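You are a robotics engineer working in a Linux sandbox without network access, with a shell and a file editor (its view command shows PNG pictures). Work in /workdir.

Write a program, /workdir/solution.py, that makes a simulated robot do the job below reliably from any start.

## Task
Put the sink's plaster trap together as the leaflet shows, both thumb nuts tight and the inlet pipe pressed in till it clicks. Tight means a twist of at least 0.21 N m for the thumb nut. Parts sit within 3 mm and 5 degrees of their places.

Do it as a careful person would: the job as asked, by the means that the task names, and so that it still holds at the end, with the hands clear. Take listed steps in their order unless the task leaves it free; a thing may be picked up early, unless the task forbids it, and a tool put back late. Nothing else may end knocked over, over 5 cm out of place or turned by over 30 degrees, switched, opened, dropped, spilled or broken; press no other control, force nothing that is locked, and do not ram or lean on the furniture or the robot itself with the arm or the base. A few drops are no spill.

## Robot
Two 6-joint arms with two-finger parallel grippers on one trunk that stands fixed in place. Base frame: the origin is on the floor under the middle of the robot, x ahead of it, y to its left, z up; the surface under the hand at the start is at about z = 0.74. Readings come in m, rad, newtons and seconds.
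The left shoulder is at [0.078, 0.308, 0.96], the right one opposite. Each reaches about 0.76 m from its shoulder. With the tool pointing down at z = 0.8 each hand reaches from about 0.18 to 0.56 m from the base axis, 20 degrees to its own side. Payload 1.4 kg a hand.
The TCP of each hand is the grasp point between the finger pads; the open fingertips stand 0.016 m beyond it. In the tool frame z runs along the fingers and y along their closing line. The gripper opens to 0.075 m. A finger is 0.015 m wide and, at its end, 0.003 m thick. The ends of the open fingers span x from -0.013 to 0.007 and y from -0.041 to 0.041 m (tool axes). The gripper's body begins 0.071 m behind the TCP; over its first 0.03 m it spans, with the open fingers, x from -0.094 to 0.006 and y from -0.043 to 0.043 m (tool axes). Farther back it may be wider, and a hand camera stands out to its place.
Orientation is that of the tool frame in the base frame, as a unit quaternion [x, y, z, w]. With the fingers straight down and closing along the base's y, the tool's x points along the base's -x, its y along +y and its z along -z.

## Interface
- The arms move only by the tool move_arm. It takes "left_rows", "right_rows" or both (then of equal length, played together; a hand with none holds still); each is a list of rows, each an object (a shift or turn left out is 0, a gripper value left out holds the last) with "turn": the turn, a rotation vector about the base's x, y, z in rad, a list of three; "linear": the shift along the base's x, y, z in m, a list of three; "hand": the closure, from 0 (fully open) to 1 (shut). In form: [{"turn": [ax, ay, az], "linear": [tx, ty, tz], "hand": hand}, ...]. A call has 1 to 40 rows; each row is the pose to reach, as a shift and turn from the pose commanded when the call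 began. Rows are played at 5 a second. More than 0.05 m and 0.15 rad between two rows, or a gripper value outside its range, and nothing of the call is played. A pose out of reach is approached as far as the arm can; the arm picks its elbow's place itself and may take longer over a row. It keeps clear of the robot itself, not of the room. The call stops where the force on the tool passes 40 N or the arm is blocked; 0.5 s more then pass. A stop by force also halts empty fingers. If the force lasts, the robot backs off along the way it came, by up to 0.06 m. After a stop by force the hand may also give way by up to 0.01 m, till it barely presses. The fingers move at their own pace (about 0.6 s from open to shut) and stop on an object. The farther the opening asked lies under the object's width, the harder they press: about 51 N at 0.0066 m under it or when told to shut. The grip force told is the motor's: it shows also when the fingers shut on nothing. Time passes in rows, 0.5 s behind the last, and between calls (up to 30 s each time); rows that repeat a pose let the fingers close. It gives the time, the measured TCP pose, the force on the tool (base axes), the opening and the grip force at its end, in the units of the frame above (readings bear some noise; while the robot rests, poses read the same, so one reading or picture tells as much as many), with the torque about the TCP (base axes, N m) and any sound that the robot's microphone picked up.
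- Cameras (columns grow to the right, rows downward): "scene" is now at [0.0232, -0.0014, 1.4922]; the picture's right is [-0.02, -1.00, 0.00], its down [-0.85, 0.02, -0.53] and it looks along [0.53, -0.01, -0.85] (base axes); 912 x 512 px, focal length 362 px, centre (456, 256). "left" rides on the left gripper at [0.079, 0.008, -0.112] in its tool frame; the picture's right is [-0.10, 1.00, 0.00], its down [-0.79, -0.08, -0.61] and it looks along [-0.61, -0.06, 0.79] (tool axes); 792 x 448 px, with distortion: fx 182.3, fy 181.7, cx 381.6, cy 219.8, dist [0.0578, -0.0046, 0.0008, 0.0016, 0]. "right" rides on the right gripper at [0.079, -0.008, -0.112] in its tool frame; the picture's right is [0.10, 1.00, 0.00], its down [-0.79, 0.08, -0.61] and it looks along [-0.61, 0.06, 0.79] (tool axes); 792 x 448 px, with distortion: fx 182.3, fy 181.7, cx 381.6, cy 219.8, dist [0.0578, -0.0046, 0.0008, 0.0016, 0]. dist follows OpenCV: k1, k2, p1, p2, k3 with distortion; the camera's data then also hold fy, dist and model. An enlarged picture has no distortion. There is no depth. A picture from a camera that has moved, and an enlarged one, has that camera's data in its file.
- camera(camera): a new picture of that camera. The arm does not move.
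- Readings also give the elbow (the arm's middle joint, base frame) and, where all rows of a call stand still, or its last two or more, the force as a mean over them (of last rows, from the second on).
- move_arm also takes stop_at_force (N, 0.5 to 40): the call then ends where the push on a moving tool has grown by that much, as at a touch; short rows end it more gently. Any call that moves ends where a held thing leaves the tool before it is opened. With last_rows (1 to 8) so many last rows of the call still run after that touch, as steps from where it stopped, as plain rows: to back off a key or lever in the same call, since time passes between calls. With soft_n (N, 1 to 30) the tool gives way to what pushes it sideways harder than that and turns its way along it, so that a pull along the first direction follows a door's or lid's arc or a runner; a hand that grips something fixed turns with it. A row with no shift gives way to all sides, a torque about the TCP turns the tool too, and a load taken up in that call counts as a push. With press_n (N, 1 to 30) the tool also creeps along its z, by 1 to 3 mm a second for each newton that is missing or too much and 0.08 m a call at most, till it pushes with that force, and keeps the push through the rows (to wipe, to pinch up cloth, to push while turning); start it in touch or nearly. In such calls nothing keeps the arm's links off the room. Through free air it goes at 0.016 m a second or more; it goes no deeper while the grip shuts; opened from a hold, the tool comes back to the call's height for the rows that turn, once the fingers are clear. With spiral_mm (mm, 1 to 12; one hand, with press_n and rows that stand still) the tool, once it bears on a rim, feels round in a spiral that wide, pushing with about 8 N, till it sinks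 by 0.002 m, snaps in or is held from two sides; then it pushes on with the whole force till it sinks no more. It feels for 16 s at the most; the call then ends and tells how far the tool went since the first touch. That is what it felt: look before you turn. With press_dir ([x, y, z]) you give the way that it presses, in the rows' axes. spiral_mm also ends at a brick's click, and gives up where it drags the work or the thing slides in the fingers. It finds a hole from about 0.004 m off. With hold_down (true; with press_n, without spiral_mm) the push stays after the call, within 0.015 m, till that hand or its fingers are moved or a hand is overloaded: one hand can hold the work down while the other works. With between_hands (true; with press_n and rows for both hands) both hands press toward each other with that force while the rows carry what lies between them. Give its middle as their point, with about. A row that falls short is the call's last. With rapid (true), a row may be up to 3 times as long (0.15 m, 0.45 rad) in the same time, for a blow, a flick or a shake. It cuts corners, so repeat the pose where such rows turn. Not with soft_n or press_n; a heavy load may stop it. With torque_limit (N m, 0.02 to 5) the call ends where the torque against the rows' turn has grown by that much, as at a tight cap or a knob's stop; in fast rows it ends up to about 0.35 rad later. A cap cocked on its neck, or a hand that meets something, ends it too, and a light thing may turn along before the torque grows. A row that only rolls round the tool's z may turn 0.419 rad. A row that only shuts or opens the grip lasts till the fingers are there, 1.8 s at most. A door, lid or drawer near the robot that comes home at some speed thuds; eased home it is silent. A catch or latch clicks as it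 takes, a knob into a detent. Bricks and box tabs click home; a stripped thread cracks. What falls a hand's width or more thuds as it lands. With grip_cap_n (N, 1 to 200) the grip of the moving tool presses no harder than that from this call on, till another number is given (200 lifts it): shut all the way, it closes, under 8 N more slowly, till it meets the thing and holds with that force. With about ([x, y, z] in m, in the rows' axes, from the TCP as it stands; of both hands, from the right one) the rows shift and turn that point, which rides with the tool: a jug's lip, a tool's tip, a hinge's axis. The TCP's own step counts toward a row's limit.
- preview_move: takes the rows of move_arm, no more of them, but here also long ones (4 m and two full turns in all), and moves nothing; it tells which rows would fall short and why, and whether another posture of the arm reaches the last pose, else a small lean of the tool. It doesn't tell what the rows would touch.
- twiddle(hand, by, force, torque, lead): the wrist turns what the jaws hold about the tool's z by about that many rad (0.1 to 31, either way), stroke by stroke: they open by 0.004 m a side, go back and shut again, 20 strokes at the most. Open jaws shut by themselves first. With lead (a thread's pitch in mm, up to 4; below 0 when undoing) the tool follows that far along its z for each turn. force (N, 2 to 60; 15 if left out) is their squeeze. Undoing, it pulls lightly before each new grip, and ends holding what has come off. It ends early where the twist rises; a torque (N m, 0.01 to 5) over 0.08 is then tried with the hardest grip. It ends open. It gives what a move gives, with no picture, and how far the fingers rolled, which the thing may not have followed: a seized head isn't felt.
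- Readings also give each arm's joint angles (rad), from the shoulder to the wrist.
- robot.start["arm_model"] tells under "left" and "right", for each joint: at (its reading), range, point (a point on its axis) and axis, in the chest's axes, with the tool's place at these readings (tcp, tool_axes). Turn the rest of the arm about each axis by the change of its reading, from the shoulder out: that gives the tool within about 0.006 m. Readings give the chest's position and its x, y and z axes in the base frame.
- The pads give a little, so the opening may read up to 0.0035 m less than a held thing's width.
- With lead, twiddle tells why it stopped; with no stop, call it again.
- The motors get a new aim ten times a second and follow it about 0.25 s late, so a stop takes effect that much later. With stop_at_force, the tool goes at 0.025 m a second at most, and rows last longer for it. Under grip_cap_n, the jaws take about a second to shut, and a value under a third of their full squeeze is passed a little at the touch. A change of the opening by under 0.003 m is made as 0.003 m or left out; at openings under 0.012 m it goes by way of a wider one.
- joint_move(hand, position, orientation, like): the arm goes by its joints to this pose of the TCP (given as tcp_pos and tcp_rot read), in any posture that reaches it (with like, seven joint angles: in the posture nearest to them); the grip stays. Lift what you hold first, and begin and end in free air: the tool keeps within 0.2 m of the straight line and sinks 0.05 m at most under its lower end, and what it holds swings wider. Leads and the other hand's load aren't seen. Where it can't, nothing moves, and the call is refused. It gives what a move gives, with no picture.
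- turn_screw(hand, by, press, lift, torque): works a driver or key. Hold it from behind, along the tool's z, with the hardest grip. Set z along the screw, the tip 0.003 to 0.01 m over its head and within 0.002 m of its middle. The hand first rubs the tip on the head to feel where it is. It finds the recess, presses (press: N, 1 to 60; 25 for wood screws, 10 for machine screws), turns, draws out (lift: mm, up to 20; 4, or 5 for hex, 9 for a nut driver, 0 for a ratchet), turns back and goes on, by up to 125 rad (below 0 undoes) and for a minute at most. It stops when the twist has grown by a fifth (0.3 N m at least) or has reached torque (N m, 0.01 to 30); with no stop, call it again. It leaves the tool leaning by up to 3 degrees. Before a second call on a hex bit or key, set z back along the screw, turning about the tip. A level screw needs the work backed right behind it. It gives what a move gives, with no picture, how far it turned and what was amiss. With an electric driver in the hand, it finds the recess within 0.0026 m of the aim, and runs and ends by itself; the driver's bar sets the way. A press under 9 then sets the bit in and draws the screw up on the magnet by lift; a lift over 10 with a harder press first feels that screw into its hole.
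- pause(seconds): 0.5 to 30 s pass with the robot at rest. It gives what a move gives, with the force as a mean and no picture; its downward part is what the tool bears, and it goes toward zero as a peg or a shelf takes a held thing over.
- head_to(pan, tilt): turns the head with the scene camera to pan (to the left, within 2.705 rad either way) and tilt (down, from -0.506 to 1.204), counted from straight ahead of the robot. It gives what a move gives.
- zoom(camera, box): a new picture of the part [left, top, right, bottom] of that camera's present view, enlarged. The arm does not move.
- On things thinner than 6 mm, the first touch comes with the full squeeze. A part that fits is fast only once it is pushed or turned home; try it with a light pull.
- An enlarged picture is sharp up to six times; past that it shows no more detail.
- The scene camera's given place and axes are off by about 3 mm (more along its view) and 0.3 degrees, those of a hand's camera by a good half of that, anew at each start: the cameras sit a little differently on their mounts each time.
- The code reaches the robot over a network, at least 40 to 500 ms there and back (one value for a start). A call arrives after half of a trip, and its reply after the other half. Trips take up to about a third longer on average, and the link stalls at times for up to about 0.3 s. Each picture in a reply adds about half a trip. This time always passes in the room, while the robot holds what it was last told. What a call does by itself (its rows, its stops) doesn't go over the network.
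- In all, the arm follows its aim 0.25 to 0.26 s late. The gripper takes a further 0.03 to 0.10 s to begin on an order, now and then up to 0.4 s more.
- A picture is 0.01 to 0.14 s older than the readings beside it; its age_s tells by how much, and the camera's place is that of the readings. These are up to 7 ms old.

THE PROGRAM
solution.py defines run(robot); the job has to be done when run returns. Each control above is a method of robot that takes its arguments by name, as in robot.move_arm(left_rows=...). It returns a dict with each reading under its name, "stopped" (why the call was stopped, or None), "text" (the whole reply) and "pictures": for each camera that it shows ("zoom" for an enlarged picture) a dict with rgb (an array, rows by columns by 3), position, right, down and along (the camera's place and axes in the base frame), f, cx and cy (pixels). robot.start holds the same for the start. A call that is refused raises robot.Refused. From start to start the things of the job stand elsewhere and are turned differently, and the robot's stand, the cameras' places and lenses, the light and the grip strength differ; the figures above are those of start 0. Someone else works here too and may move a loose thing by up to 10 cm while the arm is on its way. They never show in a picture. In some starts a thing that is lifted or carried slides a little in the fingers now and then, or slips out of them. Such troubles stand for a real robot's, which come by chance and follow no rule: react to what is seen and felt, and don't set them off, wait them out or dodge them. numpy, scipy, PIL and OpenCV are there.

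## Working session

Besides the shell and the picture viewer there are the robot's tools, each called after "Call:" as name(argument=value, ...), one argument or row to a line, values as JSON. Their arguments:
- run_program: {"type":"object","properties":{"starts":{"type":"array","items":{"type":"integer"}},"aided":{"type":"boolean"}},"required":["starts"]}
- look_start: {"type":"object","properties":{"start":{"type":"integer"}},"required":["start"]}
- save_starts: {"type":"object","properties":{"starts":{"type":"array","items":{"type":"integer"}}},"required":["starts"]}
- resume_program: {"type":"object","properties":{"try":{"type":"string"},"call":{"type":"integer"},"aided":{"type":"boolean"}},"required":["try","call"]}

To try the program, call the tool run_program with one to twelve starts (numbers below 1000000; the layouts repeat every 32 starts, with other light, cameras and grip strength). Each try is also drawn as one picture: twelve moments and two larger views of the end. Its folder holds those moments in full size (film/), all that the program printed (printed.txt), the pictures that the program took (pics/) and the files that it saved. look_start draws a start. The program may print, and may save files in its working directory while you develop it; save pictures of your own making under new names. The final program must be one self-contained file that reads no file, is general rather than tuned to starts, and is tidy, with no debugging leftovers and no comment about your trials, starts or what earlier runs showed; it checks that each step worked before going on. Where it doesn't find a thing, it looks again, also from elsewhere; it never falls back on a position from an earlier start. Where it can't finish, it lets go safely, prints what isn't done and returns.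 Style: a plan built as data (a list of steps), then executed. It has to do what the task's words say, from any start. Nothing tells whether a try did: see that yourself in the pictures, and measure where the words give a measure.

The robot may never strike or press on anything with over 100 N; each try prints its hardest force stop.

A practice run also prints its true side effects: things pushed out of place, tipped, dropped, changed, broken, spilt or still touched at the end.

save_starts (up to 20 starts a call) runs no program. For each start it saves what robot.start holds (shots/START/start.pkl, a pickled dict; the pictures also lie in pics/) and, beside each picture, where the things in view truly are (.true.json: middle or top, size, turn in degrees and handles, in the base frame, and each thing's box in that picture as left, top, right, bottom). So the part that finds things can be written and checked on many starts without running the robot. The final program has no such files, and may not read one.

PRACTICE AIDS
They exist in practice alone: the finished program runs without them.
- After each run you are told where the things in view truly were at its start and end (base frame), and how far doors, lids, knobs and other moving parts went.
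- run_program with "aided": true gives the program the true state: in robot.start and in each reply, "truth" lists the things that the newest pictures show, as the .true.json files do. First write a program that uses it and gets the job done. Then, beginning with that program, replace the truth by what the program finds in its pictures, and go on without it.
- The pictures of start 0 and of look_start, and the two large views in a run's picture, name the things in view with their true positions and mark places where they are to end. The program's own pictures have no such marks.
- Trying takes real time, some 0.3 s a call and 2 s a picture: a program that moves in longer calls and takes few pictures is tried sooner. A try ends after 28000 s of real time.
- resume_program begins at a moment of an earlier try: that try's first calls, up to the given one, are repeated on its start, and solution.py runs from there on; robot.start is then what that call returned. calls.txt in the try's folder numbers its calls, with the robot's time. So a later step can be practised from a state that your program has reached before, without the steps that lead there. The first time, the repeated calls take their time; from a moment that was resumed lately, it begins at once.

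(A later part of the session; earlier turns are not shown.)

```bash
cd /workdir; wc -l src/*.py; cat src/h_job.py
```

```text
   163 src/a_geometry.py
   271 src/b_shapes.py
   230 src/c_vision.py
   114 src/d_belief.py
   219 src/e_arm.py
   328 src/f_world.py
   453 src/g_plan.py
   461 src/h_job.py
  2239 total
# ---------------------------------------------------------------- skills

THREAD_START, PITCH, FLAT = 6 * MM, 1 * MM, 45
SNUG, TIGHT = 0.18, 0.37
TUGS = ((14, 4), (16, 10))
CLICKS = {"click", "snap"}
MOST_HOPS, MOST_TROUBLES = 16, 8


class Fitter:
    """Carries out steps: looks, plans one hop, makes it, and looks again."""

    def __init__(self, robot):
        self.world = World(robot)
        self.planner, self.tank = Planner(self.world), self.world.tank
        self.unsurveyed = list(self.world.arms.values())
        self.hops = self.troubles = 0

    # ---- moving and looking

    def begin(self):
        """Park the arms, and find the tank, the weirs and what stands fast round them."""
        world = self.world
        for arm in world.arms.values():
            arm.go([tucked(arm.joints()), PARK])
            arm.anchor()
        world.turn_head(0.0, 1.0)
        view = world.overview()
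        for parts in ([self.tank], world.weirs):
            world.locate(view, parts)
            if not any(part.known() for part in parts):
                self.hunt(parts[0])
        world.find_fixtures(world.wide_view())
        world.locate(view, [part for part in world.loose_parts if not part.known()])
        world.find_table(view)

    def travel(self, arm, goal, opening=None):
        arm.go(self.planner.path(arm, goal, opening or arm.opening), opening=opening)
        arm.anchor()

    def rise(self, arm, height):
        """Draw the hand up as far as it reaches, and in where the arm would get too stretched."""
        tools = np.array([shifted(arm.target(), Z * height * share) for share in eased(height / 0.015)])
        elbow, wrist = arm.links(arm.joints())[1:3, :3, 3]
        inward, spare = (elbow - wrist) * (1, 1, 0) / np.linalg.norm(elbow - wrist), arm.reach(tools)[1]
        tools = shifted(tools, np.clip(np.clip(spare[0], 4 * MM, 8 * MM) - spare, 0, 0.02)[:, None] * inward)
        q, spare, room = arm.reach(tools)
        within, arm.trim = np.cumprod((spare > 2 * MM) & (room > 0.02)).sum(), np.zeros(6)
        if within:
            arm.follow(q[:within], free=False)

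    def hover(self, arm, point, distances, roll=0.0):
        """Bring the hand to where its camera looks at a point."""
        tools = np.array([pose(point) @ hold_at((0, 0, 0), heading, lean) @ pose(-Z * back)
                          for heading, lean, back in product(range(0, 360, 15), range(0, 61, 10), distances)])
        cost = self.planner.terrain().grasp_cost(arm, shifted(tools, -Z * 0.04), 0.04, 0.04)
        q = arm.reach(tools)[0]
        cost += 10 * np.linalg.norm(tools[:, :3, 3] - point, axis=1) + 3 * np.abs(q[:, 5] - roll)
        if not np.isfinite(cost).any():
            raise Trouble(f"the {arm.side} hand finds no place to look from")
        self.travel(arm, q[cost.argmin()], 0.04)

    def survey(self, arm):
        """Two looks at the tank from well above it, which show how the arm's joints are set."""
        for roll in (-0.6, 0.6):
            self.hover(arm, self.tank.middle(), (0.14, 0.18, 0.22), roll)
            if not any(self.world.look(arm.side, [self.world.face(self.tank)], margin=0.04)):
                raise Trouble(f"the {arm.side} hand's camera does not show the tank")

    def hunt(self, part):
        """Look for a part from elsewhere: with the hands' cameras, at one patch of the table after another.
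        Until the table is mapped, the hands stay high."""
        for arm, y in zip(self.world.arms.values(), (0.17, -0.2)):
            for x in (0.33, 0.5, 0.65):
                if self.world.table:
                    self.hover(arm, np.array([x, y, TABLE]), (0.22, 0.26, 0.3))
                else:
                    arm.go([tucked([0.4])])
                patch = np.array([(x - 0.14, y - 0.22), (x + 0.14, y + 0.22)])
                view = self.world.picture(arm.side, np.array(list(product(*patch.T, [TABLE]))))
                self.world.find(self.world.search(view, patch), part)
                if part.known():
                    break
            self.travel(arm, PARK)
            if part.known():
                return
        raise Trouble(f"the {part.name} is nowhere to be seen")

    def sight(self, arm, needed, also=(), margin=0.012, may_hide=False):
        """Measure parts with the hand's camera. Of the needed ones the first may hide the others."""
        for part, shows in zip(needed, self.world.look(arm.side, [*needed, *also], margin)):
            if shows:
                part.missed_at.clear()
            elif shows is False and part is arm.held:
                self.world.find_in_hand(arm)
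                raise Trouble(f"the {part.name} has moved in the fingers")
            elif shows is False:
                part.missed_at.append(part.middle())
                raise Trouble(f"the {part.name} is not where it was")
            elif part is needed[0] and not may_hide:
                raise Trouble(f"the {part.name} is out of sight")

    def guides(self):
        """The parts that show where the seats are."""
        return list(dict.fromkeys([self.world.face(self.tank), self.tank]))

    # ---- carrying

    def grips(self, arm, part, skew=0.0):
        """Whether the fingers have stopped at the part's width."""
        return -3.5 * MM < arm.opening + MM - self.planner.handlings[part.name].width < (3.5 + skew / 2) * MM

    def check_grip(self, arm):
        if not self.grips(arm, arm.held):
            part, arm.held = arm.held, None
            part.lose()
            raise Trouble(f"the {part.name} is not in the fingers")

    def take(self, hop):
        """Grip a part. Fingers that are askew stay the farther apart the more they hold of it,
        so if they shut too far, they grip anew and deeper."""
        arm, part, how = hop.arm, hop.part, hop.grasp
        opening = self.planner.handlings[part.name].width + how.play

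        def grip_pose(height, deeper=0.0):
            return shifted(part.steadied() @ how.take @ pose(Z * deeper), Z * height)

        self.travel(arm, arm.solve(grip_pose(APPROACH)), opening)
        part.loosen()
        self.sight(arm, [self.world.face(part)], margin=0.025)
        for deeper in (0, 3 * MM, 4 * MM):
            if deeper:
                arm.grip(opening)
                part.loosen(loose(4, 1))
            arm.settle(grip_pose(0.02, deeper), 4 * MM)
            self.sight(arm, [self.world.face(part)], may_hide=True)
            arm.settle(grip_pose(0, deeper), 3 * MM)
            if gap(arm.pose(), grip_pose(0, deeper))[0] > 7 * MM:
                raise Trouble(f"the fingers do not get round the {part.name}")
            taken = inv(arm.pose()) @ part.steadied()
            arm.grip(0)
            if arm.opening > (0.3 * how.skew - 2.3) * MM:
                break
        if not self.grips(arm, part, how.skew):
            raise Trouble(f"the fingers miss the {part.name}")
        arm.held = part
        part.put(arm.pose() @ shifted(inv(how.hold), (apply(taken @ how.take, PAD) - PAD) * (1, 0, 1)),
                 gripped(2 + how.skew / 15, 3 + how.skew / 4), arm, PAD)

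    def work_loose(self, arm, origin):
        """A grip that is askew tips a weir towards the robot and wedges it in the rack. So push it back
        while pulling, and only briefly, for it creeps out of such a grip."""
        part, start = arm.held, arm.target()
        outward = origin[:3, 0] * np.sign(origin[:3, 0] @ start[:3, 2])

        def risen():
            return (arm.pose() - start)[2, 3]

        def tug(pull, push):
            tool = shifted(start, (Z - 0.15 * outward) * min(risen(), 0.09))
            arm.bear([tool] * 4, -pull * np.array([0, 1, 1, 1]), apply(tool, PAD), push * outward)

        for pull, push in TUGS:
            tug(pull, push)
            if risen() > 0.012:
                break
        tug(0, 0)
        if risen() < 0.008:
            self.release(arm, origin, loose(2, 2))
            raise Trouble(f"the {part.name} sticks")

    def lift(self, hop, origin, height):
        """Lift what the hand has taken. A weir that is gripped askew swings as it comes out."""
        arm, part, top = hop.arm, hop.part, hop.arm.target()[2, 3] + height
        if hop.grasp.askew():
            self.work_loose(arm, origin)
        self.rise(arm, max(top - arm.target()[2, 3], 0))
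        self.check_grip(arm)
        if hop.grasp.askew():
            part.loosen(gripped(3, 10, 0))
            self.world.look("scene", [part], 0.03)
        self.sight(arm, [part])

    def release(self, arm, T, deviations, parent=None):
        """Open the fingers and note that the part is left at T."""
        part, arm.held = arm.held, None
        arm.grip(self.planner.handlings[part.name].width + RELEASE_PLAY)
        part.put(T, deviations, parent)

    def set_down(self, arm, goal):
        part, lift = arm.held, self.planner.handlings[arm.held.name].lift

        def tool_at(height):
            return shifted(goal, Z * height) @ inv(part.relative())

        self.travel(arm, arm.solve(tool_at(lift)))
        self.check_grip(arm)
        self.world.look(arm.side, [part])
        arm.slide(tool_at(-2 * MM), 0.008, free=False)
        if arm.error()[2] < -9 * MM:
            raise Trouble(f"the {part.name} does not come down to the table")
        self.release(arm, goal, loose(3, 3))
        self.rise(arm, lift)

    def drag(self, arm, goal):
        self.rise(arm, 3 * MM)
        arm.slide(shifted(goal, Z * 3 * MM) @ inv(self.tank.relative()), 0.01, free=False)
        arm.slide(goal @ inv(self.tank.relative()), free=False)
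        self.release(arm, goal, loose(6, 4))
        self.rise(arm, 0.045)

    # ---- fitting

    def height(self, step):
        """How far the step's part is above its seat."""
        return (inv(self.tank.pose()) @ step.part.pose())[2, 3] - step.seat[2, 3]

    def tool_over(self, hop, height, turn=0.0, aside=0.0):
        """The tool's pose with the held part at a height above its seat, turned clockwise by some degrees."""
        goal = shifted(hop.goal, Z * (height + hop.step.seat[2, 3] - hop.goal[2, 3]) + aside)
        return self.tank.pose() @ goal @ spin(Z, -turn * DEG) @ inv(hop.part.relative())

    def gauge(self, hop):
        """Measure the held part and its seat. The hand's camera sees a weir edge-on, so where that may have
        swung, the head's camera has the last word."""
        self.sight(hop.arm, [hop.part], self.guides())
        hop.part.loosen(gripped(3, 4, 0) * hop.grasp.askew())
        self.world.look("scene", [hop.part] + self.guides())

    def rest_on_rim(self, arm, step):
        """Nothing stops a weir above the tank's rim, so one that seems to is lower in the fingers."""
        lower_by = np.clip(self.height(step) - step.mouth, 0, 0.012)
        step.part.put(shifted(step.part.pose(), -Z * lower_by), gripped(1, 1), arm, PAD)

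    def enter(self, hop):
        """Bring the held part into the mouth of its seat; a nut is turned on by half a turn."""
        arm, part, step = hop.arm, hop.part, hop.step
        turn = -90 * (step.fasten == "screw")
        self.travel(arm, arm.solve(self.tool_over(hop, step.hover, turn)))
        self.check_grip(arm)
        self.sight(arm, [part, self.world.face(self.tank)])
        for attempt in range(4):
            arm.settle(self.tool_over(hop, step.mouth + 7 * MM, turn), 6 * MM)
            self.gauge(hop)
            heights = step.mouth + np.r_[np.linspace(6, -6, 12), np.linspace(-6, -14, 8)] * MM
            aside = apply(spin(Z, attempt * 120 * DEG), X * 1.2 * MM) * (attempt > 0)
            arm.shake([self.tool_over(hop, max(height, -4 * MM), turn, aside) for height in heights],
                      0.6 + 0.2 * attempt)
            if turn:
                arm.bear([self.tool_over(hop, THREAD_START, turn * (1 - 2 * share)) for share in eased(15)],
                         3, part.middle())
            elif step.inside < self.height(step) < step.mouth - 3 * MM:
                arm.shake([shifted(arm.target(), Z * np.clip(arm.error()[2], -0.01, 0))] * 4, 0.8)
            self.check_grip(arm)
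            astray = abs((inv(self.tank.pose()) @ part.pose() - step.seat)[0, 3]) > 6 * MM
            if self.height(step) < step.inside and not (astray and step.fasten == "lower"):
                return
            if part in self.world.weirs:
                self.rest_on_rim(arm, step)
            self.rise(arm, 0.025)
            part.loosen(gripped(2.5, 3))
        raise Trouble(f"the {part.name} does not go in")

    def lower(self, hop):
        arm, step, drop = hop.arm, hop.step, hop.goal[2, 3] - hop.step.seat[2, 3]
        arm.slide(self.tool_over(hop, drop - 2 * MM), 0.008, free=False)
        stuck = self.height(step) > drop + 6 * MM
        self.release(arm, self.tank.pose() @ shifted(hop.goal, Z * (stuck * self.height(step) - drop)),
                     spread((0.7, 0.7, 1.5 + 4 * stuck), 0.7), self.tank)
        self.rise(arm, max(step.hover - drop - 0.03, 0.035))

    def stroke(self, arm, nut, stops, force, limit):
        """Roll the open fingers back round a nut, grip it and turn it on from stop to stop (degrees) till the
        twist passes a limit, bearing down so that the tank stays put. Returns the last twist and stop."""
        def tool(roll):
            top = apply(nut.pose(), Z * NUT_HEIGHT * MM)
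            out = top - arm.links(PARK)[0, :3, 3]
            return hold_at(top / MM, np.arctan2(out[1], out[0]) / DEG - roll, 0)

        def rolls(start, end, pace):
            return [tool(start + (end - start) * share) for share in eased(abs(end - start) / pace)]

        arm.bear(rolls(arm.roll(), stops[0], 15), 0, nut.middle())
        self.tank.put(self.tank.pose(), loose(1.5, 4), pivot=nut.middle())
        self.world.belief.doubt(nut.name, spread((0, 0, 0.7), 0))
        self.sight(arm, [self.world.lid], [nut])
        arm.slide(tool(stops[0]), free=False)
        arm.grip(0)
        if not self.grips(arm, nut):
            raise Trouble(f"the fingers miss the {nut.name}")
        point = between(nut.pose(), self.tank.pose(), 0.25)[:3, 3]
        arm.bear([tool(stops[0])] * 4, np.linspace(0.25, 1, 4) * force, point)
        for start, stop in zip(stops, stops[1:]):
            twist = arm.roll_torque(arm.bear(rolls(start, stop, 12), force, point))
            if twist > limit:
                break
        nut.local[2, 3] = max(nut.local[2, 3] - (stop - stops[0]) / 360 * PITCH, (RIM + LID_THICKNESS) * MM)
        arm.bear([arm.pose()] * 3, np.linspace(0.6, 0, 3) * force, point)
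        arm.grip(0.044)
        return twist, stop

    def screw(self, hop):
        """Run a nut down in long strokes, then take it by its flats till two short ones in a row are hard."""
        arm, nut, step = hop.arm, hop.part, hop.step
        self.release(arm, self.tank.pose() @ shifted(hop.goal, Z * self.height(step)),
                     spread((0.3, 0.3, 1), 0.3), self.tank)
        twist, stop, tight = 0.0, 0, 0
        for _ in range(30):
            if twist < SNUG:
                pace, force = (30, 10) if self.height(step) < 3.5 * MM else (60, 4)
                twist, stop = self.stroke(arm, nut, np.arange(-90, 91, pace), force, SNUG)
            else:
                twist, stop = self.stroke(arm, nut, stop % FLAT + np.arange(-FLAT, 1, 7.5), 24, TIGHT)
                tight = tight + 1 if twist > TIGHT else 0
            if tight == 2:
                step.done = True
                return self.rise(arm, 0.03)
        raise Trouble(f"the {nut.name} does not get tight")

    def press(self, hop):
        """Push harder and harder till the part is heard to click."""
        arm, part, step = hop.arm, hop.part, hop.step
        for force in (5, 12, 18, 22, 26, 30, 34):
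            arm.bear([self.tool_over(hop, self.height(step) - MM)] * 4, force, part.middle())
            step.done = bool(CLICKS & set(self.world.sounds))
            if step.done:
                break
        arm.bear([arm.pose()] * 3, np.linspace(0.6, 0, 3) * force, part.middle())
        self.release(arm, self.tank.pose() @ hop.goal, spread((1, 1, 3), 2), self.tank)
        self.rise(arm, 0.035)
        if not step.done:
            raise Trouble(f"the {part.name} does not click")

    # ---- one step

    def make(self, hop):
        arm, part, step = hop.arm, hop.part, hop.step
        entered = step and step.entered()
        if arm.held is not part:
            origin = part.steadied()
            height = step.hover if step and part.parent else self.planner.handlings[part.name].lift
            self.take(hop)
            if part is self.tank:
                return self.drag(arm, hop.goal)
            if not entered:
                self.lift(hop, origin, height)
        if not step:
            return self.set_down(arm, hop.goal)
        self.world.sounds.clear()
        if entered:
            hop.goal = hop.goal @ spin(Z, yaw_of(inv(self.tank.pose() @ hop.goal) @ part.pose()))
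        else:
            self.enter(hop)
        getattr(self, step.fasten)(hop)

    def inspect(self, step):
        """See in a close picture how high a part is over its seat, or that it is not there at all."""
        world, part = self.world, step.part
        view = world.picture("scene", surface(self.tank, coarse=True), 0.03)
        for guide in self.guides():
            if guide is not part:
                world.measure(view, guide)
        seat = self.tank.pose() @ step.seat @ spin(Z, step.turn())
        heights = np.r_[self.height(step), np.arange(0, step.mouth + 6 * MM, 3 * MM)]
        fit = world.best_of(view, part, [shifted(seat, Z * height) for height in heights],
                            spread((0.7, 0.7, 1.2), 0.7), self.tank, favour=0.15 * (heights == heights[0]))
        if fit and part in world.weirs and not world.shows_in_tank(view, part, fit):
            beside = [seat @ pose((x, 0, z)) @ spin(Y, lean * DEG) for x, z, lean
                      in product(np.arange(-20, 21, 10) * MM, (0, 0.025, 0.05), (-12, 0, 12))]
            fit = world.best_of(view, part, beside, spread((4, 1, 8), (2, 5, 5)), self.tank)
            if not (fit and world.shows_in_tank(view, part, fit)):
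                return part.lose()
            part.put(world.camera_pose("scene", view.reported) @ fit.C, spread(2, 2), self.tank)
        elif fit and fit.support < GONE:
            return part.lose()
        step.done = step.fasten == "lower" and step.entered() and self.height(step) < 3.5 * MM

    def let_go(self, arm, keep):
        """After a hop has failed: leave the tank, or a part in its seat, where it is; lift any other part
        clear and, unless it is among those to keep, put it down."""
        part, step = arm.held, self.planner.failures[-1].step
        if part is self.tank:
            self.release(arm, part.pose(), loose(6, 4))
        elif step and gap(part.pose(), self.tank.pose() @ step.seat)[0] < step.inside:
            self.release(arm, part.pose(), spread(3, 4), self.tank)
        else:
            self.rise(arm, np.clip(TABLE + 0.16 - part.middle()[2], 0, 0.1))
            if part not in keep:
                self.set_down(arm, self.planner.resting_place(arm))

    def withdraw(self, keep=()):
        """Park the arms."""
        for arm in self.world.arms.values():
            if arm.held:
                with suppress(Trouble):
                    self.check_grip(arm)
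            if arm.held:
                self.let_go(arm, keep)
            if arm.held:
                with suppress(Trouble):
                    self.travel(arm, PARK)
            elif np.abs(arm.joints() - PARK).max() > 0.1:
                arm.grip(min(arm.opening + 0.012, FULL_OPENING))
                self.rise(arm, 0.05)
                self.travel(arm, PARK)

    def review(self, steps):
        """Look at the table and the tank, and strike off the steps that are done."""
        self.world.take_stock()
        if not self.tank.known():
            self.hunt(self.tank)
        for step in list(steps):
            if step.part.parent is self.tank and not step.done:
                self.inspect(step)
            if step.done:
                print(f"Done: {step.name}.")
                steps.remove(step)
                self.hops = self.troubles = 0

    def advance(self, steps):
        """Make the next hop towards the steps that are due; the later ones have a say in where things are put."""
        while self.unsurveyed:
            self.survey(self.unsurveyed[0])
            self.travel(self.unsurveyed.pop(0), PARK)
        self.planner.easiest_first(steps)
        part = steps[0].part
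        if not part.known() or (part.parent is None and self.troubles == MOST_TROUBLES // 2):
            self.hunt(part)
        hop = self.planner.next_hop(steps)
        self.planner.failures.append(hop)
        self.make(hop)
        self.planner.failures = [other for other in self.planner.failures if other.part is not hop.part]
        self.travel(hop.arm, PARK)

    def carry_out(self, steps):
        """Work till the list of steps is empty, or till one of them has taken too many tries."""
        while steps:
            if self.hops == MOST_HOPS or self.troubles == MOST_TROUBLES:
                raise Trouble("too many tries")
            self.hops += 1
            try:
                self.withdraw(keep=self.world.parts if self.troubles % 2 else self.world.weirs)
                self.review(steps)
                if steps:
                    self.advance(steps)
            except Trouble as trouble:
                print(f"Trying again: {trouble}.")
                self.troubles += 1


def run(robot):
    fitter = Fitter(robot)
    steps = assembly(fitter.world)
    try:
        fitter.begin()
        fitter.carry_out(steps)
    except (Trouble, robot.Refused) as trouble:
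        print(f"Stopping: {trouble}.")
        with suppress(Trouble, robot.Refused):
            fitter.withdraw()
    print("Not done: " + "; ".join(step.name for step in steps) if steps else "The trap is put together.")
```

```bash
cd /workdir; cat src/g_plan.py
```

```text
# ---------------------------------------------------------------- ways to hold the parts

PAD = np.array([-2, 0, 8]) * MM
RELEASE_PLAY, APPROACH = 9 * MM, 45 * MM


def hold_at(point, heading, lean):
    """The tool with its pads at a point (mm): pointing down, leaned towards x, then turned about z."""
    return pose(np.array(point) * MM) @ spin(Z, heading * DEG) @ spin(Y, np.pi - lean * DEG) @ pose(-PAD)


@dataclass
class Grasp:
    """Tool poses in the part's frame: where the fingers shut, and where they then hold it. They come
    with so much play, and askew by so many degrees."""
    take: np.ndarray
    hold: np.ndarray
    play: float
    skew: float
    cost: float

    def askew(self):
        return self.skew > 5


def grasp(point, heading, lean, cost=0.0, skew=0):
    hold = hold_at(point, heading, lean)
    return Grasp(hold @ pose(PAD) @ spin(X, skew * DEG) @ pose(-PAD), hold, 0.04 if abs(skew) > 10 else 0.022,
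                 abs(skew), cost + min((lean / 50) ** 2, 1) + (skew / 15) ** 2)


@dataclass
class Handling:
    """The grasps of a part, its width in them, its lift off the table and the poses it is set down in."""
    grasps: list
    width: float
    lift: float
    stands: list = field(default_factory=list)

    def each(self, name):
        return np.array([getattr(grasp, name) for grasp in self.grasps])


def weir_handling(colour):
    """By the middle of the top edge, or, from afar, by a corner and askew."""
    top = WEIR_HEIGHTS[colour]
    return Handling([grasp((0, 0, top - 9), 90, lean) for lean in range(-40, 41, 10)]
                    + [grasp((0, -40, top - depth), 90, lean, 5 - depth / 3, skew) for depth, lean, skew
                       in product((6, 9), (40, 48, 54, 59, 63, 66), range(-42, 43, 3))], 5 * MM, 0.1)


def handlings():
    upright = [np.eye(4)]
    nut = Handling([grasp((0, 0, 11.5), 0, lean) for lean in (-30, -15, 0, 15, 25, 32, 38, 44, 50)],
                   28 * MM, 0.045, upright)
    return {
        **{colour + " weir": weir_handling(colour) for colour in SLOTS},
        "tank": Handling([grasp((0, y, 79), heading, lean) for y, heading, lean
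                          in product((-68, 68), (90, 270), range(-50, 51, 10))], 29 * MM, 0.045),
        "lid": Handling([grasp((x, 0, 17 + abs(lean) / 17), heading, lean, (x / 40) ** 2) for x, heading, lean
                         in product((-12, 2, 18, 33), (0, 180), (-51, -45, -38, -30, -15, 0, 15, 30, 38, 45, 51))],
                        14.5 * MM, 0.05, turned(np.eye(4), 30)),
        "basket": Handling([grasp((0, 0, 68), 0, lean) for lean in range(-150, 151, 10)], 48 * MM, 0.07,
                           upright * 4 + turned(lying(basket_shape(), 87 * DEG), 30)),
        "first nut": nut,
        "second nut": nut,
        "pipe": Handling([grasp((0, 0, 52), 0, lean) for lean in range(-150, 151, 10)], 42 * MM, 0.06,
                         upright * 4 + turned(lying(pipe_shape(), 83 * DEG), 30)),
    }


# ---------------------------------------------------------------- obstacles and reach

def shortage(value, least, ample):
    """A cost that grows from 0 to 1 as a value falls from ample to least, and is infinite below."""
    share = np.maximum(ample - value, 0) / (ample - least)
    return np.where(share > 1, np.inf, share ** 2)


def reach_cost(arm, tools, rise):
    """How hard it is for the arm to be at the tool poses and that far above them."""
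    costs = []
    for height in (0, rise):
        _, spare, room = arm.reach(shifted(tools, Z * height))
        costs.append(2 * shortage(spare, 3 * MM, 0.035) + 2 * shortage(room, 0.08, 0.35))
    radius = np.linalg.norm(tools[..., :2, 3] - arm.links(PARK)[0, :2, 3], axis=-1)
    return np.maximum(*costs) + 0.3 * radius


def surface(part, T=None, coarse=False):
    """Points on a part where it is, or at the given poses."""
    step = 2.5 * part.shape.step if coarse else 0.6 * part.shape.step
    return apply(part.pose() if T is None else T, part.shape.cloud(step))


class Terrain:
    """The heights of the things on the table, each widened by a few margins."""

    CELL, CORNER, CELLS = 2 * MM, np.array([-0.1, -0.8]), np.array([560, 800])
    MARGINS = np.array([2, 6, 12, 24]) * MM

    def __init__(self, *clouds):
        points = np.vstack(clouds)
        heights = np.zeros(self.CELLS, np.float32)
        np.maximum.at(heights.ravel(), self.index(points), points[:, 2])
        discs = [cv2.getStructuringElement(cv2.MORPH_ELLIPSE, (size, size))
                 for size in 2 * np.rint(self.MARGINS / self.CELL).astype(int) + 1]
        self.levels = [cv2.dilate(heights, disc).ravel() + np.float32(0.7 * margin)
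                       for disc, margin in zip(discs, self.MARGINS)]

    def index(self, points):
        row, column = (np.clip((points[..., k] - self.CORNER[k]) / self.CELL, 0, self.CELLS[k] - 1).astype(np.int32)
                       for k in (0, 1))
        return row * self.CELLS[1] + column

    def cost(self, poses, points, prices, above_table=-1.0):
        """For a cloud at each of the poses, the price of the widest margin that it keeps (or of none)."""
        kept = []
        for batch in np.array_split(poses.astype(np.float32), len(poses) // 500 + 1):
            p = np.swapaxes(batch[:, :3, :3] @ points.T.astype(np.float32) + batch[:, :3, 3:], 1, 2)
            cells, z = self.index(p), p[..., 2]
            kept.append(sum((z > level[cells]).all(1) for level in self.levels) * (z.min(1) > TABLE + above_table))
        return np.array(prices, float)[np.concatenate(kept)]

    def hand_cost(self, tools, opening):
        opening = round(opening / MM)
        cost = self.cost(tools, finger_points(opening), (np.inf, 1.5, 0.3, 0, 0), 0.5 * MM)
        free = np.isfinite(cost)
        lowest = apply(tools[free], palm_points(opening))[..., 2].min(1, initial=np.inf)
        cost[free] += (self.cost(tools[free], palm_points(opening), (np.inf, np.inf, 2.5, 0.6, 0))
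                       + 2 * shortage(lowest - TABLE, 0, 0.018))
        return cost

    def arm_cost(self, arm, q, opening):
        *frames, tools = arm.links(q)
        cost = self.hand_cost(tools, opening)
        for shape, poses in zip(LINK_SHAPES[1:], frames[1:]):
            free = np.isfinite(cost)
            cost[free] += self.cost(poses[free], shape.cloud(0.036), (np.inf, np.inf, np.inf, 1, 0))
        return cost

    def grasp_cost(self, arm, tools, opening, rise):
        """The cost of reach and of tight spots for an array of tool poses."""
        cost = reach_cost(arm, tools, rise)
        free = np.isfinite(cost)
        cost[free] += self.arm_cost(arm, arm.reach(tools[free])[0], opening)
        return cost


# ---------------------------------------------------------------- routes

HOP_COST, DRAG_COST = 3.0, 3.0
SAG = 25 * MM


@dataclass(eq=False)
class Step:
    """A part, its seat in the tank's frame and the skill that fastens it. Steps with one number may go in
    any order. Heights count from the seat: the part comes down from hover, meets its guides at mouth
    and is well in them at inside. It may be let go at any of the drops."""
    number: int
    name: str
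    part: Part
    seat: np.ndarray
    hover: float
    mouth: float
    inside: float
    fasten: str = "lower"
    most_lean: float = 50 * DEG
    drops: tuple = (0.0,)
    done: bool = False

    def turn(self):
        """The turn about z, one that makes no difference to the part, with which it is nearest to its seat."""
        each = 2 * np.pi / self.part.shape.symmetry
        return round(yaw_of(self.part.relative()) / each) * each

    def entered(self):
        """Whether the part is well in its guides."""
        if not isinstance(self.part.parent, Part):
            return False
        off = inv(self.seat @ spin(Z, self.turn())) @ self.part.relative()
        askew = self.part.shape.turn_between(np.eye(4), off)
        return off[2, 3] < self.inside and np.linalg.norm(off[:2, 3]) < 4 * MM and askew < 4 * DEG


@dataclass
class Hop:
    """One carry. Its goal is on the table or, with a step, in the tank's frame."""
    arm: Arm
    part: Part
    grasp: Grasp
    goal: np.ndarray
    step: Step = None


def variants(part, poses):
    """The poses with each of the turns that make no difference to the part."""
    count = part.shape.symmetry
    return poses[..., None, :, :] @ spin(Z, np.arange(count) * 2 * np.pi / count)


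class Planner:
    """Chooses arms, grasps, resting places and paths."""

    def __init__(self, world):
        self.world, self.arms, self.tank = world, list(world.arms.values()), world.tank
        self.handlings = handlings()
        self.failures = []

    def terrain(self, but=()):
        held = [arm.held for arm in self.arms]
        return Terrain(self.world.clutter + Z * 0.04, *map(surface, self.world.known([*but, *held])))

    def table(self, terrain, part, poses, taking, rise):
        """Costs by arm, pose, grasp and variant of taking the part at, or bringing it to, the poses."""
        handling = self.handlings[part.name]
        tools = variants(part, poses)[:, None] @ handling.each("take" if taking else "hold")[:, None]
        plays = handling.each("play") if taking else np.full(len(handling.grasps), RELEASE_PLAY)
        costs = np.empty((2, *tools.shape[:3]))
        for play in set(plays):
            costs[:, :, plays == play] = [terrain.grasp_cost(arm, tools[:, plays == play], handling.width + play, rise)
                                          for arm in self.arms]
        return costs + taking * handling.each("cost")[:, None]

    def take_costs(self, part, without=()):
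        """By arm, grasp and variant, for the part where it is. Grasps like those that have failed cost more,
        and a full hand can only keep what it has."""
        handling = self.handlings[part.name]
        costs = self.table(self.terrain(without), part, part.steadied()[None], True, APPROACH)[:, 0]
        for hop in self.failures:
            if hop.part is part:
                takes = variants(part, np.eye(4)) @ handling.each("take")[:, None]
                alike = np.exp(4 * (np.einsum("gvij,ij->gv", takes[..., :3, :3], hop.grasp.take[:3, :3]) - 3))
                costs[self.arms.index(hop.arm)] += 0.3 + 0.5 * alike + 0.7 * alike.max(1, keepdims=True) ** 5
        costs[[bool(arm.held) or part.parent in self.arms for arm in self.arms]] = np.inf
        if part.parent in self.arms:
            unlike = np.abs(handling.each("hold") @ part.relative() - np.eye(4)).sum((1, 2))
            costs[self.arms.index(part.parent), unlike.argmin()] = 0
        return costs

    def easiest_first(self, steps):
        """Sort the steps that are due by how well their parts can be taken."""
        due = [step for step in steps if step.number == steps[0].number]
        steps[:len(due)] = sorted(due, key=lambda step: self.take_costs(step.part).min() if step.part.known() else np.inf)

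    def movable(self, steps):
        return [step for step in steps if step.part.known() and step.part.parent is None
                and self.handlings[step.part.name].stands and np.isfinite(self.take_costs(step.part)).any()]

    def seat_costs(self, step, places, mind_others):
        """By arm, place of the tank, grasp and variant; also the poses of the variants in the tank's frame.
        What stands round the tank may be left out of account."""
        handling, tank = self.handlings[step.part.name], self.tank.pose()
        opening = handling.width + RELEASE_PLAY
        drops = np.repeat(step.drops, step.part.shape.symmetry)
        seats = shifted(np.tile(variants(step.part, step.seat), (len(step.drops), 1, 1)), drops[:, None] * Z)
        holds, which = np.unique(handling.each("hold").round(9), axis=0, return_inverse=True)
        tools = seats @ holds[:, None]
        inside = [part for part in self.world.known([step.part]) if part.root() is self.tank]
        base = Terrain(*map(surface, inside)).hand_cost((tank @ tools).reshape(-1, 4, 4), opening).reshape(tools.shape[:2])
        base += drops / 0.02
        base[tilt_of(tools @ spin(Y, np.pi)) > step.most_lean + DEG] = np.inf
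        free = np.isfinite(base)
        rise = (step.hover - np.broadcast_to(drops, base.shape)[free])[:, None]
        rolls = (-90, 0, 90) if step.fasten == "screw" else (0,)
        costs = np.full((2, len(places), *base.shape), np.inf)
        placed, others = places[:, None] @ tools[free], mind_others and self.terrain([step.part, *inside])
        for arm, cost in zip(self.arms, costs):
            reach = np.max([reach_cost(arm, placed @ spin(Z, roll * DEG), rise) for roll in rolls], 0)
            if others:
                within = np.isfinite(reach)
                reach[within] += others.arm_cost(arm, arm.reach(placed[within])[0], opening) / 2
            cost[:, free] = base[free] + reach
        return costs[:, :, which.ravel()], seats

    def spots(self, terrain, part):
        """Poses in which the part can be set down clear of everything, and their costs."""
        stands = self.handlings[part.name].stands or turned(np.eye(4), 30, 180)
        grid = product(np.arange(0.21, 0.62, 0.025), np.arange(-0.315, 0.32, 0.035), stands)
        poses = np.array([shifted(T, (x, y, TABLE)) for x, y, T in grid]).reshape(-1, 4, 4)
        cloud = surface(part, np.eye(4), coarse=True)
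        cost = terrain.cost(poses, cloud, (np.inf, np.inf, np.inf, 1, 0))
        cost[~self.world.on_top(apply(poses, np.clip(cloud, -0.07, 0.07) * (1, 0.7, 1)), 0.012).all(1)] = np.inf
        for hop in self.failures:
            if not hop.step:
                cost += 3 * (np.linalg.norm((poses - hop.goal)[:, :3, 3], axis=1) < 0.07)
        free = np.random.default_rng(0).permutation(np.flatnonzero(np.isfinite(cost)))[:500]
        return poses[free], cost[free]

    def resting_place(self, arm):
        """The easiest pose in which the arm can put down what it holds."""
        part, terrain, handling = arm.held, self.terrain(), self.handlings[arm.held.name]
        spots, costs = self.spots(terrain, part)
        goals = variants(part, spots).reshape(-1, 4, 4)
        costs = np.repeat(costs, part.shape.symmetry) + terrain.grasp_cost(
            arm, goals @ inv(part.relative()), handling.width + RELEASE_PLAY, handling.lift)
        if not np.isfinite(costs).any():
            raise Trouble(f"there is no room to put the {part.name} down")
        return goals[costs.argmin()]

    def route(self, step, place=None, swept=None):
        """The first hop of the cheapest chain of carries that seats the part. With a place for the tank
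        and the points that it sweeps on its way there, the part waits clear of those."""
        part, handling = step.part, self.handlings[step.part.name]
        terrain, take = self.terrain(but=[part]), self.take_costs(part)
        seat, seats = self.seat_costs(step, (self.tank.pose() if place is None else place)[None], place is None)
        seat = seat[:, 0]
        chains = [] if swept is not None else [(seat, seats, step)]
        if handling.stands and not step.entered() and (not chains or (take.min(2) + seat.min(2)).min() > HOP_COST):
            spots, spot_costs = self.spots(terrain, part)
            give = self.table(terrain, part, spots, False, handling.lift) + spot_costs[:, None, None]
            again = give.min(3) + handling.each("cost") + HOP_COST
            to_go = seat.min(2)
            extra = 0 if swept is None else Terrain(swept).cost(
                spots, surface(part, np.eye(4), coarse=True), (np.inf, np.inf, np.inf, 3, 0))
            for _ in range(2 * bool(len(spots))):
                resting = (again + to_go[:, None]).min((0, 2)) + extra
                onward = (give + resting[:, None, None]).swapaxes(1, 2).reshape(*to_go.shape, -1)
                chains.append((onward, variants(part, spots).reshape(-1, 4, 4), None))
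                to_go, extra = onward.min(2), 0
        totals = np.array([take.min(2) + costs.min(2) for costs, _, _ in chains])
        if not np.isfinite(totals).any():
            raise Trouble(f"there is no way to bring the {part.name} to its place")
        chain, a, g = np.unravel_index(totals.argmin(), totals.shape)
        (costs, goals, seating), chosen = chains[chain], handling.grasps[g]
        chosen = replace(chosen, take=variants(part, np.eye(4))[take[a, g].argmin()] @ chosen.take)
        return Hop(self.arms[a], part, chosen, goals[costs[a, g].argmin()], seating)

    def step_costs(self, step, places, mind_others=True):
        """What a step would cost with the tank at each of the places."""
        take = self.take_costs(step.part).min(2) if step.part.known() else np.inf
        if not np.isfinite(take).any():
            take = np.full((2, 1), HOP_COST)
        if self.handlings[step.part.name].stands:
            take = np.minimum(take, take.min() + HOP_COST + self.handlings[step.part.name].each("cost"))
        return (self.seat_costs(step, places, mind_others)[0].min(3) + take[:, None]).min((0, 2))

    def drag(self, steps, clear_of=None):
        """A hop that brings the tank to where the steps are easiest, or one that clears its way there;
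        None if it is best left where it is. It may have to end clear of some points."""
        world, here = self.world, self.tank.pose()
        if clear_of is None and self.step_costs(steps[0], here[None])[0] < HOP_COST:
            return None
        grid = product(np.arange(0.28, 0.58, 0.025), np.arange(-0.24, 0.25, 0.03), np.arange(-60, 61, 15) * DEG)
        places = np.array([here] + [on_table(x, y, yaw_of(here) + turn) for x, y, turn in grid])
        cloud = surface(self.tank, np.eye(4), coarse=True)
        places = places[world.on_top(apply(places, cloud[cloud[:, 2] < MM]), 0.012).all(1)
                        | (np.arange(len(places)) == 0)]
        ways = np.array([[between(here, T, share) for share in (0.2, 0.4, 0.6, 0.8, 1)] for T in places])
        movable = self.movable(steps)
        fixed = self.terrain([step.part for step in movable] + [part for part in world.parts if part.root() is self.tank])
        cost = fixed.cost(ways.reshape(-1, 4, 4), cloud, (np.inf, np.inf, 3, 1, 0)).reshape(-1, 5).max(1)
        cost[0] = 0
        places, ways, cost = (a[np.isfinite(cost)] for a in (places, ways, cost))
        pull = self.table(fixed, self.tank, places, False, 0.045)[..., 0] + self.take_costs(self.tank)[:, None, :, 0]
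        blocked = np.array([Terrain(surface(step.part)).cost(ways.reshape(-1, 4, 4), cloud, (1, 1, 1, 0, 0))
                            .reshape(-1, 5).max(1) for step in movable]).reshape(-1, len(places))
        cost += DRAG_COST + pull.min((0, 2)) + HOP_COST * blocked.sum(0)
        cost[0] = 0
        if clear_of is not None:
            cost += Terrain(clear_of).cost(places, cloud, (np.inf, np.inf, np.inf, 1, 0))
        free = np.isfinite(cost)
        cost[free] += self.step_costs(steps[0], places[free])
        free = np.isfinite(cost)
        for step in steps[1:]:
            later = np.minimum(self.step_costs(step, places[free], False), 100)
            cost[free] += np.minimum(later, later.min(initial=100) + 2 * DRAG_COST)
        while best := cost.argmin():
            if not blocked[:, best].any():
                a, g = np.unravel_index(pull[:, best].argmin(), pull[:, best].shape)
                return Hop(self.arms[a], self.tank, self.handlings["tank"].grasps[g], places[best])
            swept = np.vstack([surface(self.tank, between(here, places[best], share)) for share in np.linspace(0, 1, 9)])
            with suppress(Trouble):
                return self.route(movable[blocked[:, best].argmax()], places[best], swept)
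            cost[blocked.any(0) & (np.linalg.norm((places - places[best])[:, :3, 3], axis=1) < 0.045)] = np.inf
        return None

    def make_room(self, steps):
        """A hop that takes away what keeps the hands from the first step's part; None if nothing does."""
        part = steps[0].part
        now = self.take_costs(part)
        if now.min() < HOP_COST or part.parent:
            return None
        movable = self.movable(steps[1:])
        without = [step.part for step in movable]
        costs = self.take_costs(part, without)
        if tank_in_way := not np.isfinite(costs).any():
            costs = self.take_costs(part, without + [other for other in self.world.parts if other.root() is self.tank])
        a, g, variant = np.unravel_index(costs.argmin(), costs.shape)
        if not costs.min() + HOP_COST < now[a].min():
            return None
        tool = variants(part, part.steadied())[variant] @ self.handlings[part.name].grasps[g].take
        hand = apply(tool, hand_shape(70, True).cloud(5 * MM))
        hand = hand[hand[:, 2] < TABLE + 0.12]
        if tank_in_way:
            return self.drag(steps, hand)
        nearest = min(movable, key=lambda step: distance.cdist(surface(step.part, coarse=True), hand).min())
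        return self.route(nearest, self.tank.pose(), hand)

    def next_hop(self, steps):
        return self.make_room(steps) or self.drag(steps) or self.route(steps[0])

    def path(self, arm, goal, opening):
        """Joint angles to pass through to get to the goal with a wide berth."""
        terrain, start = self.terrain(), arm.joints()

        def detours(q):
            above, spare, room = arm.reach(np.array([shifted(arm.links(q)[3], Z * up) for up in (0.05, 0.12)]))
            raised = list(above[(spare > 3 * MM) & (room > 0.03)])
            return [[]] + [[via] for via in raised] + [
                before + [tucked(q)] for before in [[]] + [[via] for via in raised]]

        def leg_cost(a, b):
            length = gap(forward(arm.side, a), forward(arm.side, b))[0] + 0.15 * np.abs(b - a).max()
            q = np.linspace(a, b, int(length / 0.012) + 2)
            tools, width = arm.links(q)[3], round(opening / MM)
            clouds = [finger_points(width)] + ([surface(arm.held, arm.held.relative(), True)] if arm.held else [])
            tight = terrain.arm_cost(arm, q, opening) + sum(
                terrain.cost(tools, cloud, (np.inf, 8, 3, 0.5, 0), 0.01) for cloud in clouds)
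            tight += terrain.cost(shifted(tools, -Z * SAG), clouds[-1], (4, 3, 2, 0.5, 0))
            return length * (1 + 4 * np.minimum(tight, 1000).mean()) + 0.05, np.isfinite(tight[1:]).all()

        best, legs = (np.inf, None), {}
        for out, back in product(detours(start), detours(goal)):
            points = [start, *out, *back[::-1], goal]
                key = a.tobytes() + b.tobytes()
                legs[key] = legs.get(key) or leg_cost(a, b)
            costs, free = zip(*(legs[a.tobytes() + b.tobytes()] for a, b in zip(points, points[1:])))
            if all(free) and sum(costs) < best[0]:
                best = sum(costs), points[1:]
        if best[1] is None:
            raise Trouble(f"the {arm.side} arm finds no free way")
        return best[1]


def assembly(world):
    """The plan: the steps of the leaflet, in its order."""
    def at(x=0, y=0, z=0):
        return pose(np.array([x, y, z]) * MM)

    lid_top = RIM + LID_THICKNESS
    return [
        *(Step(1, f"slide the {weir.name} into its slots", weir, at(x=slot, z=FLOOR), 0.105, 0.08, 0.07,
               most_lean=70 * DEG, drops=(0, 0.015, 0.03, 0.045)) for weir, slot in zip(world.weirs, SLOTS.values())),
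        Step(2, "stand the basket in its ring", world.basket, at(x=INLET_X, z=FLOOR), 0.105, 0.0094, 0.003),
        Step(3, "put the lid on", world.lid, at(z=RIM), 0.045, 0.02, 0.01, most_lean=52 * DEG),
        *(Step(4, f"tighten the {nut.name}", nut, at(y=y, z=lid_top), 0.045, 0.016, 0.009, "screw", 0)
          for nut, y in zip(world.nuts, (-STUD_Y, STUD_Y))),
        Step(5, "press the inlet pipe in", world.pipe, at(x=INLET_X, z=lid_top + 1), 0.045, 0.015, 0.006,
             "press", 20 * DEG),
    ]
```

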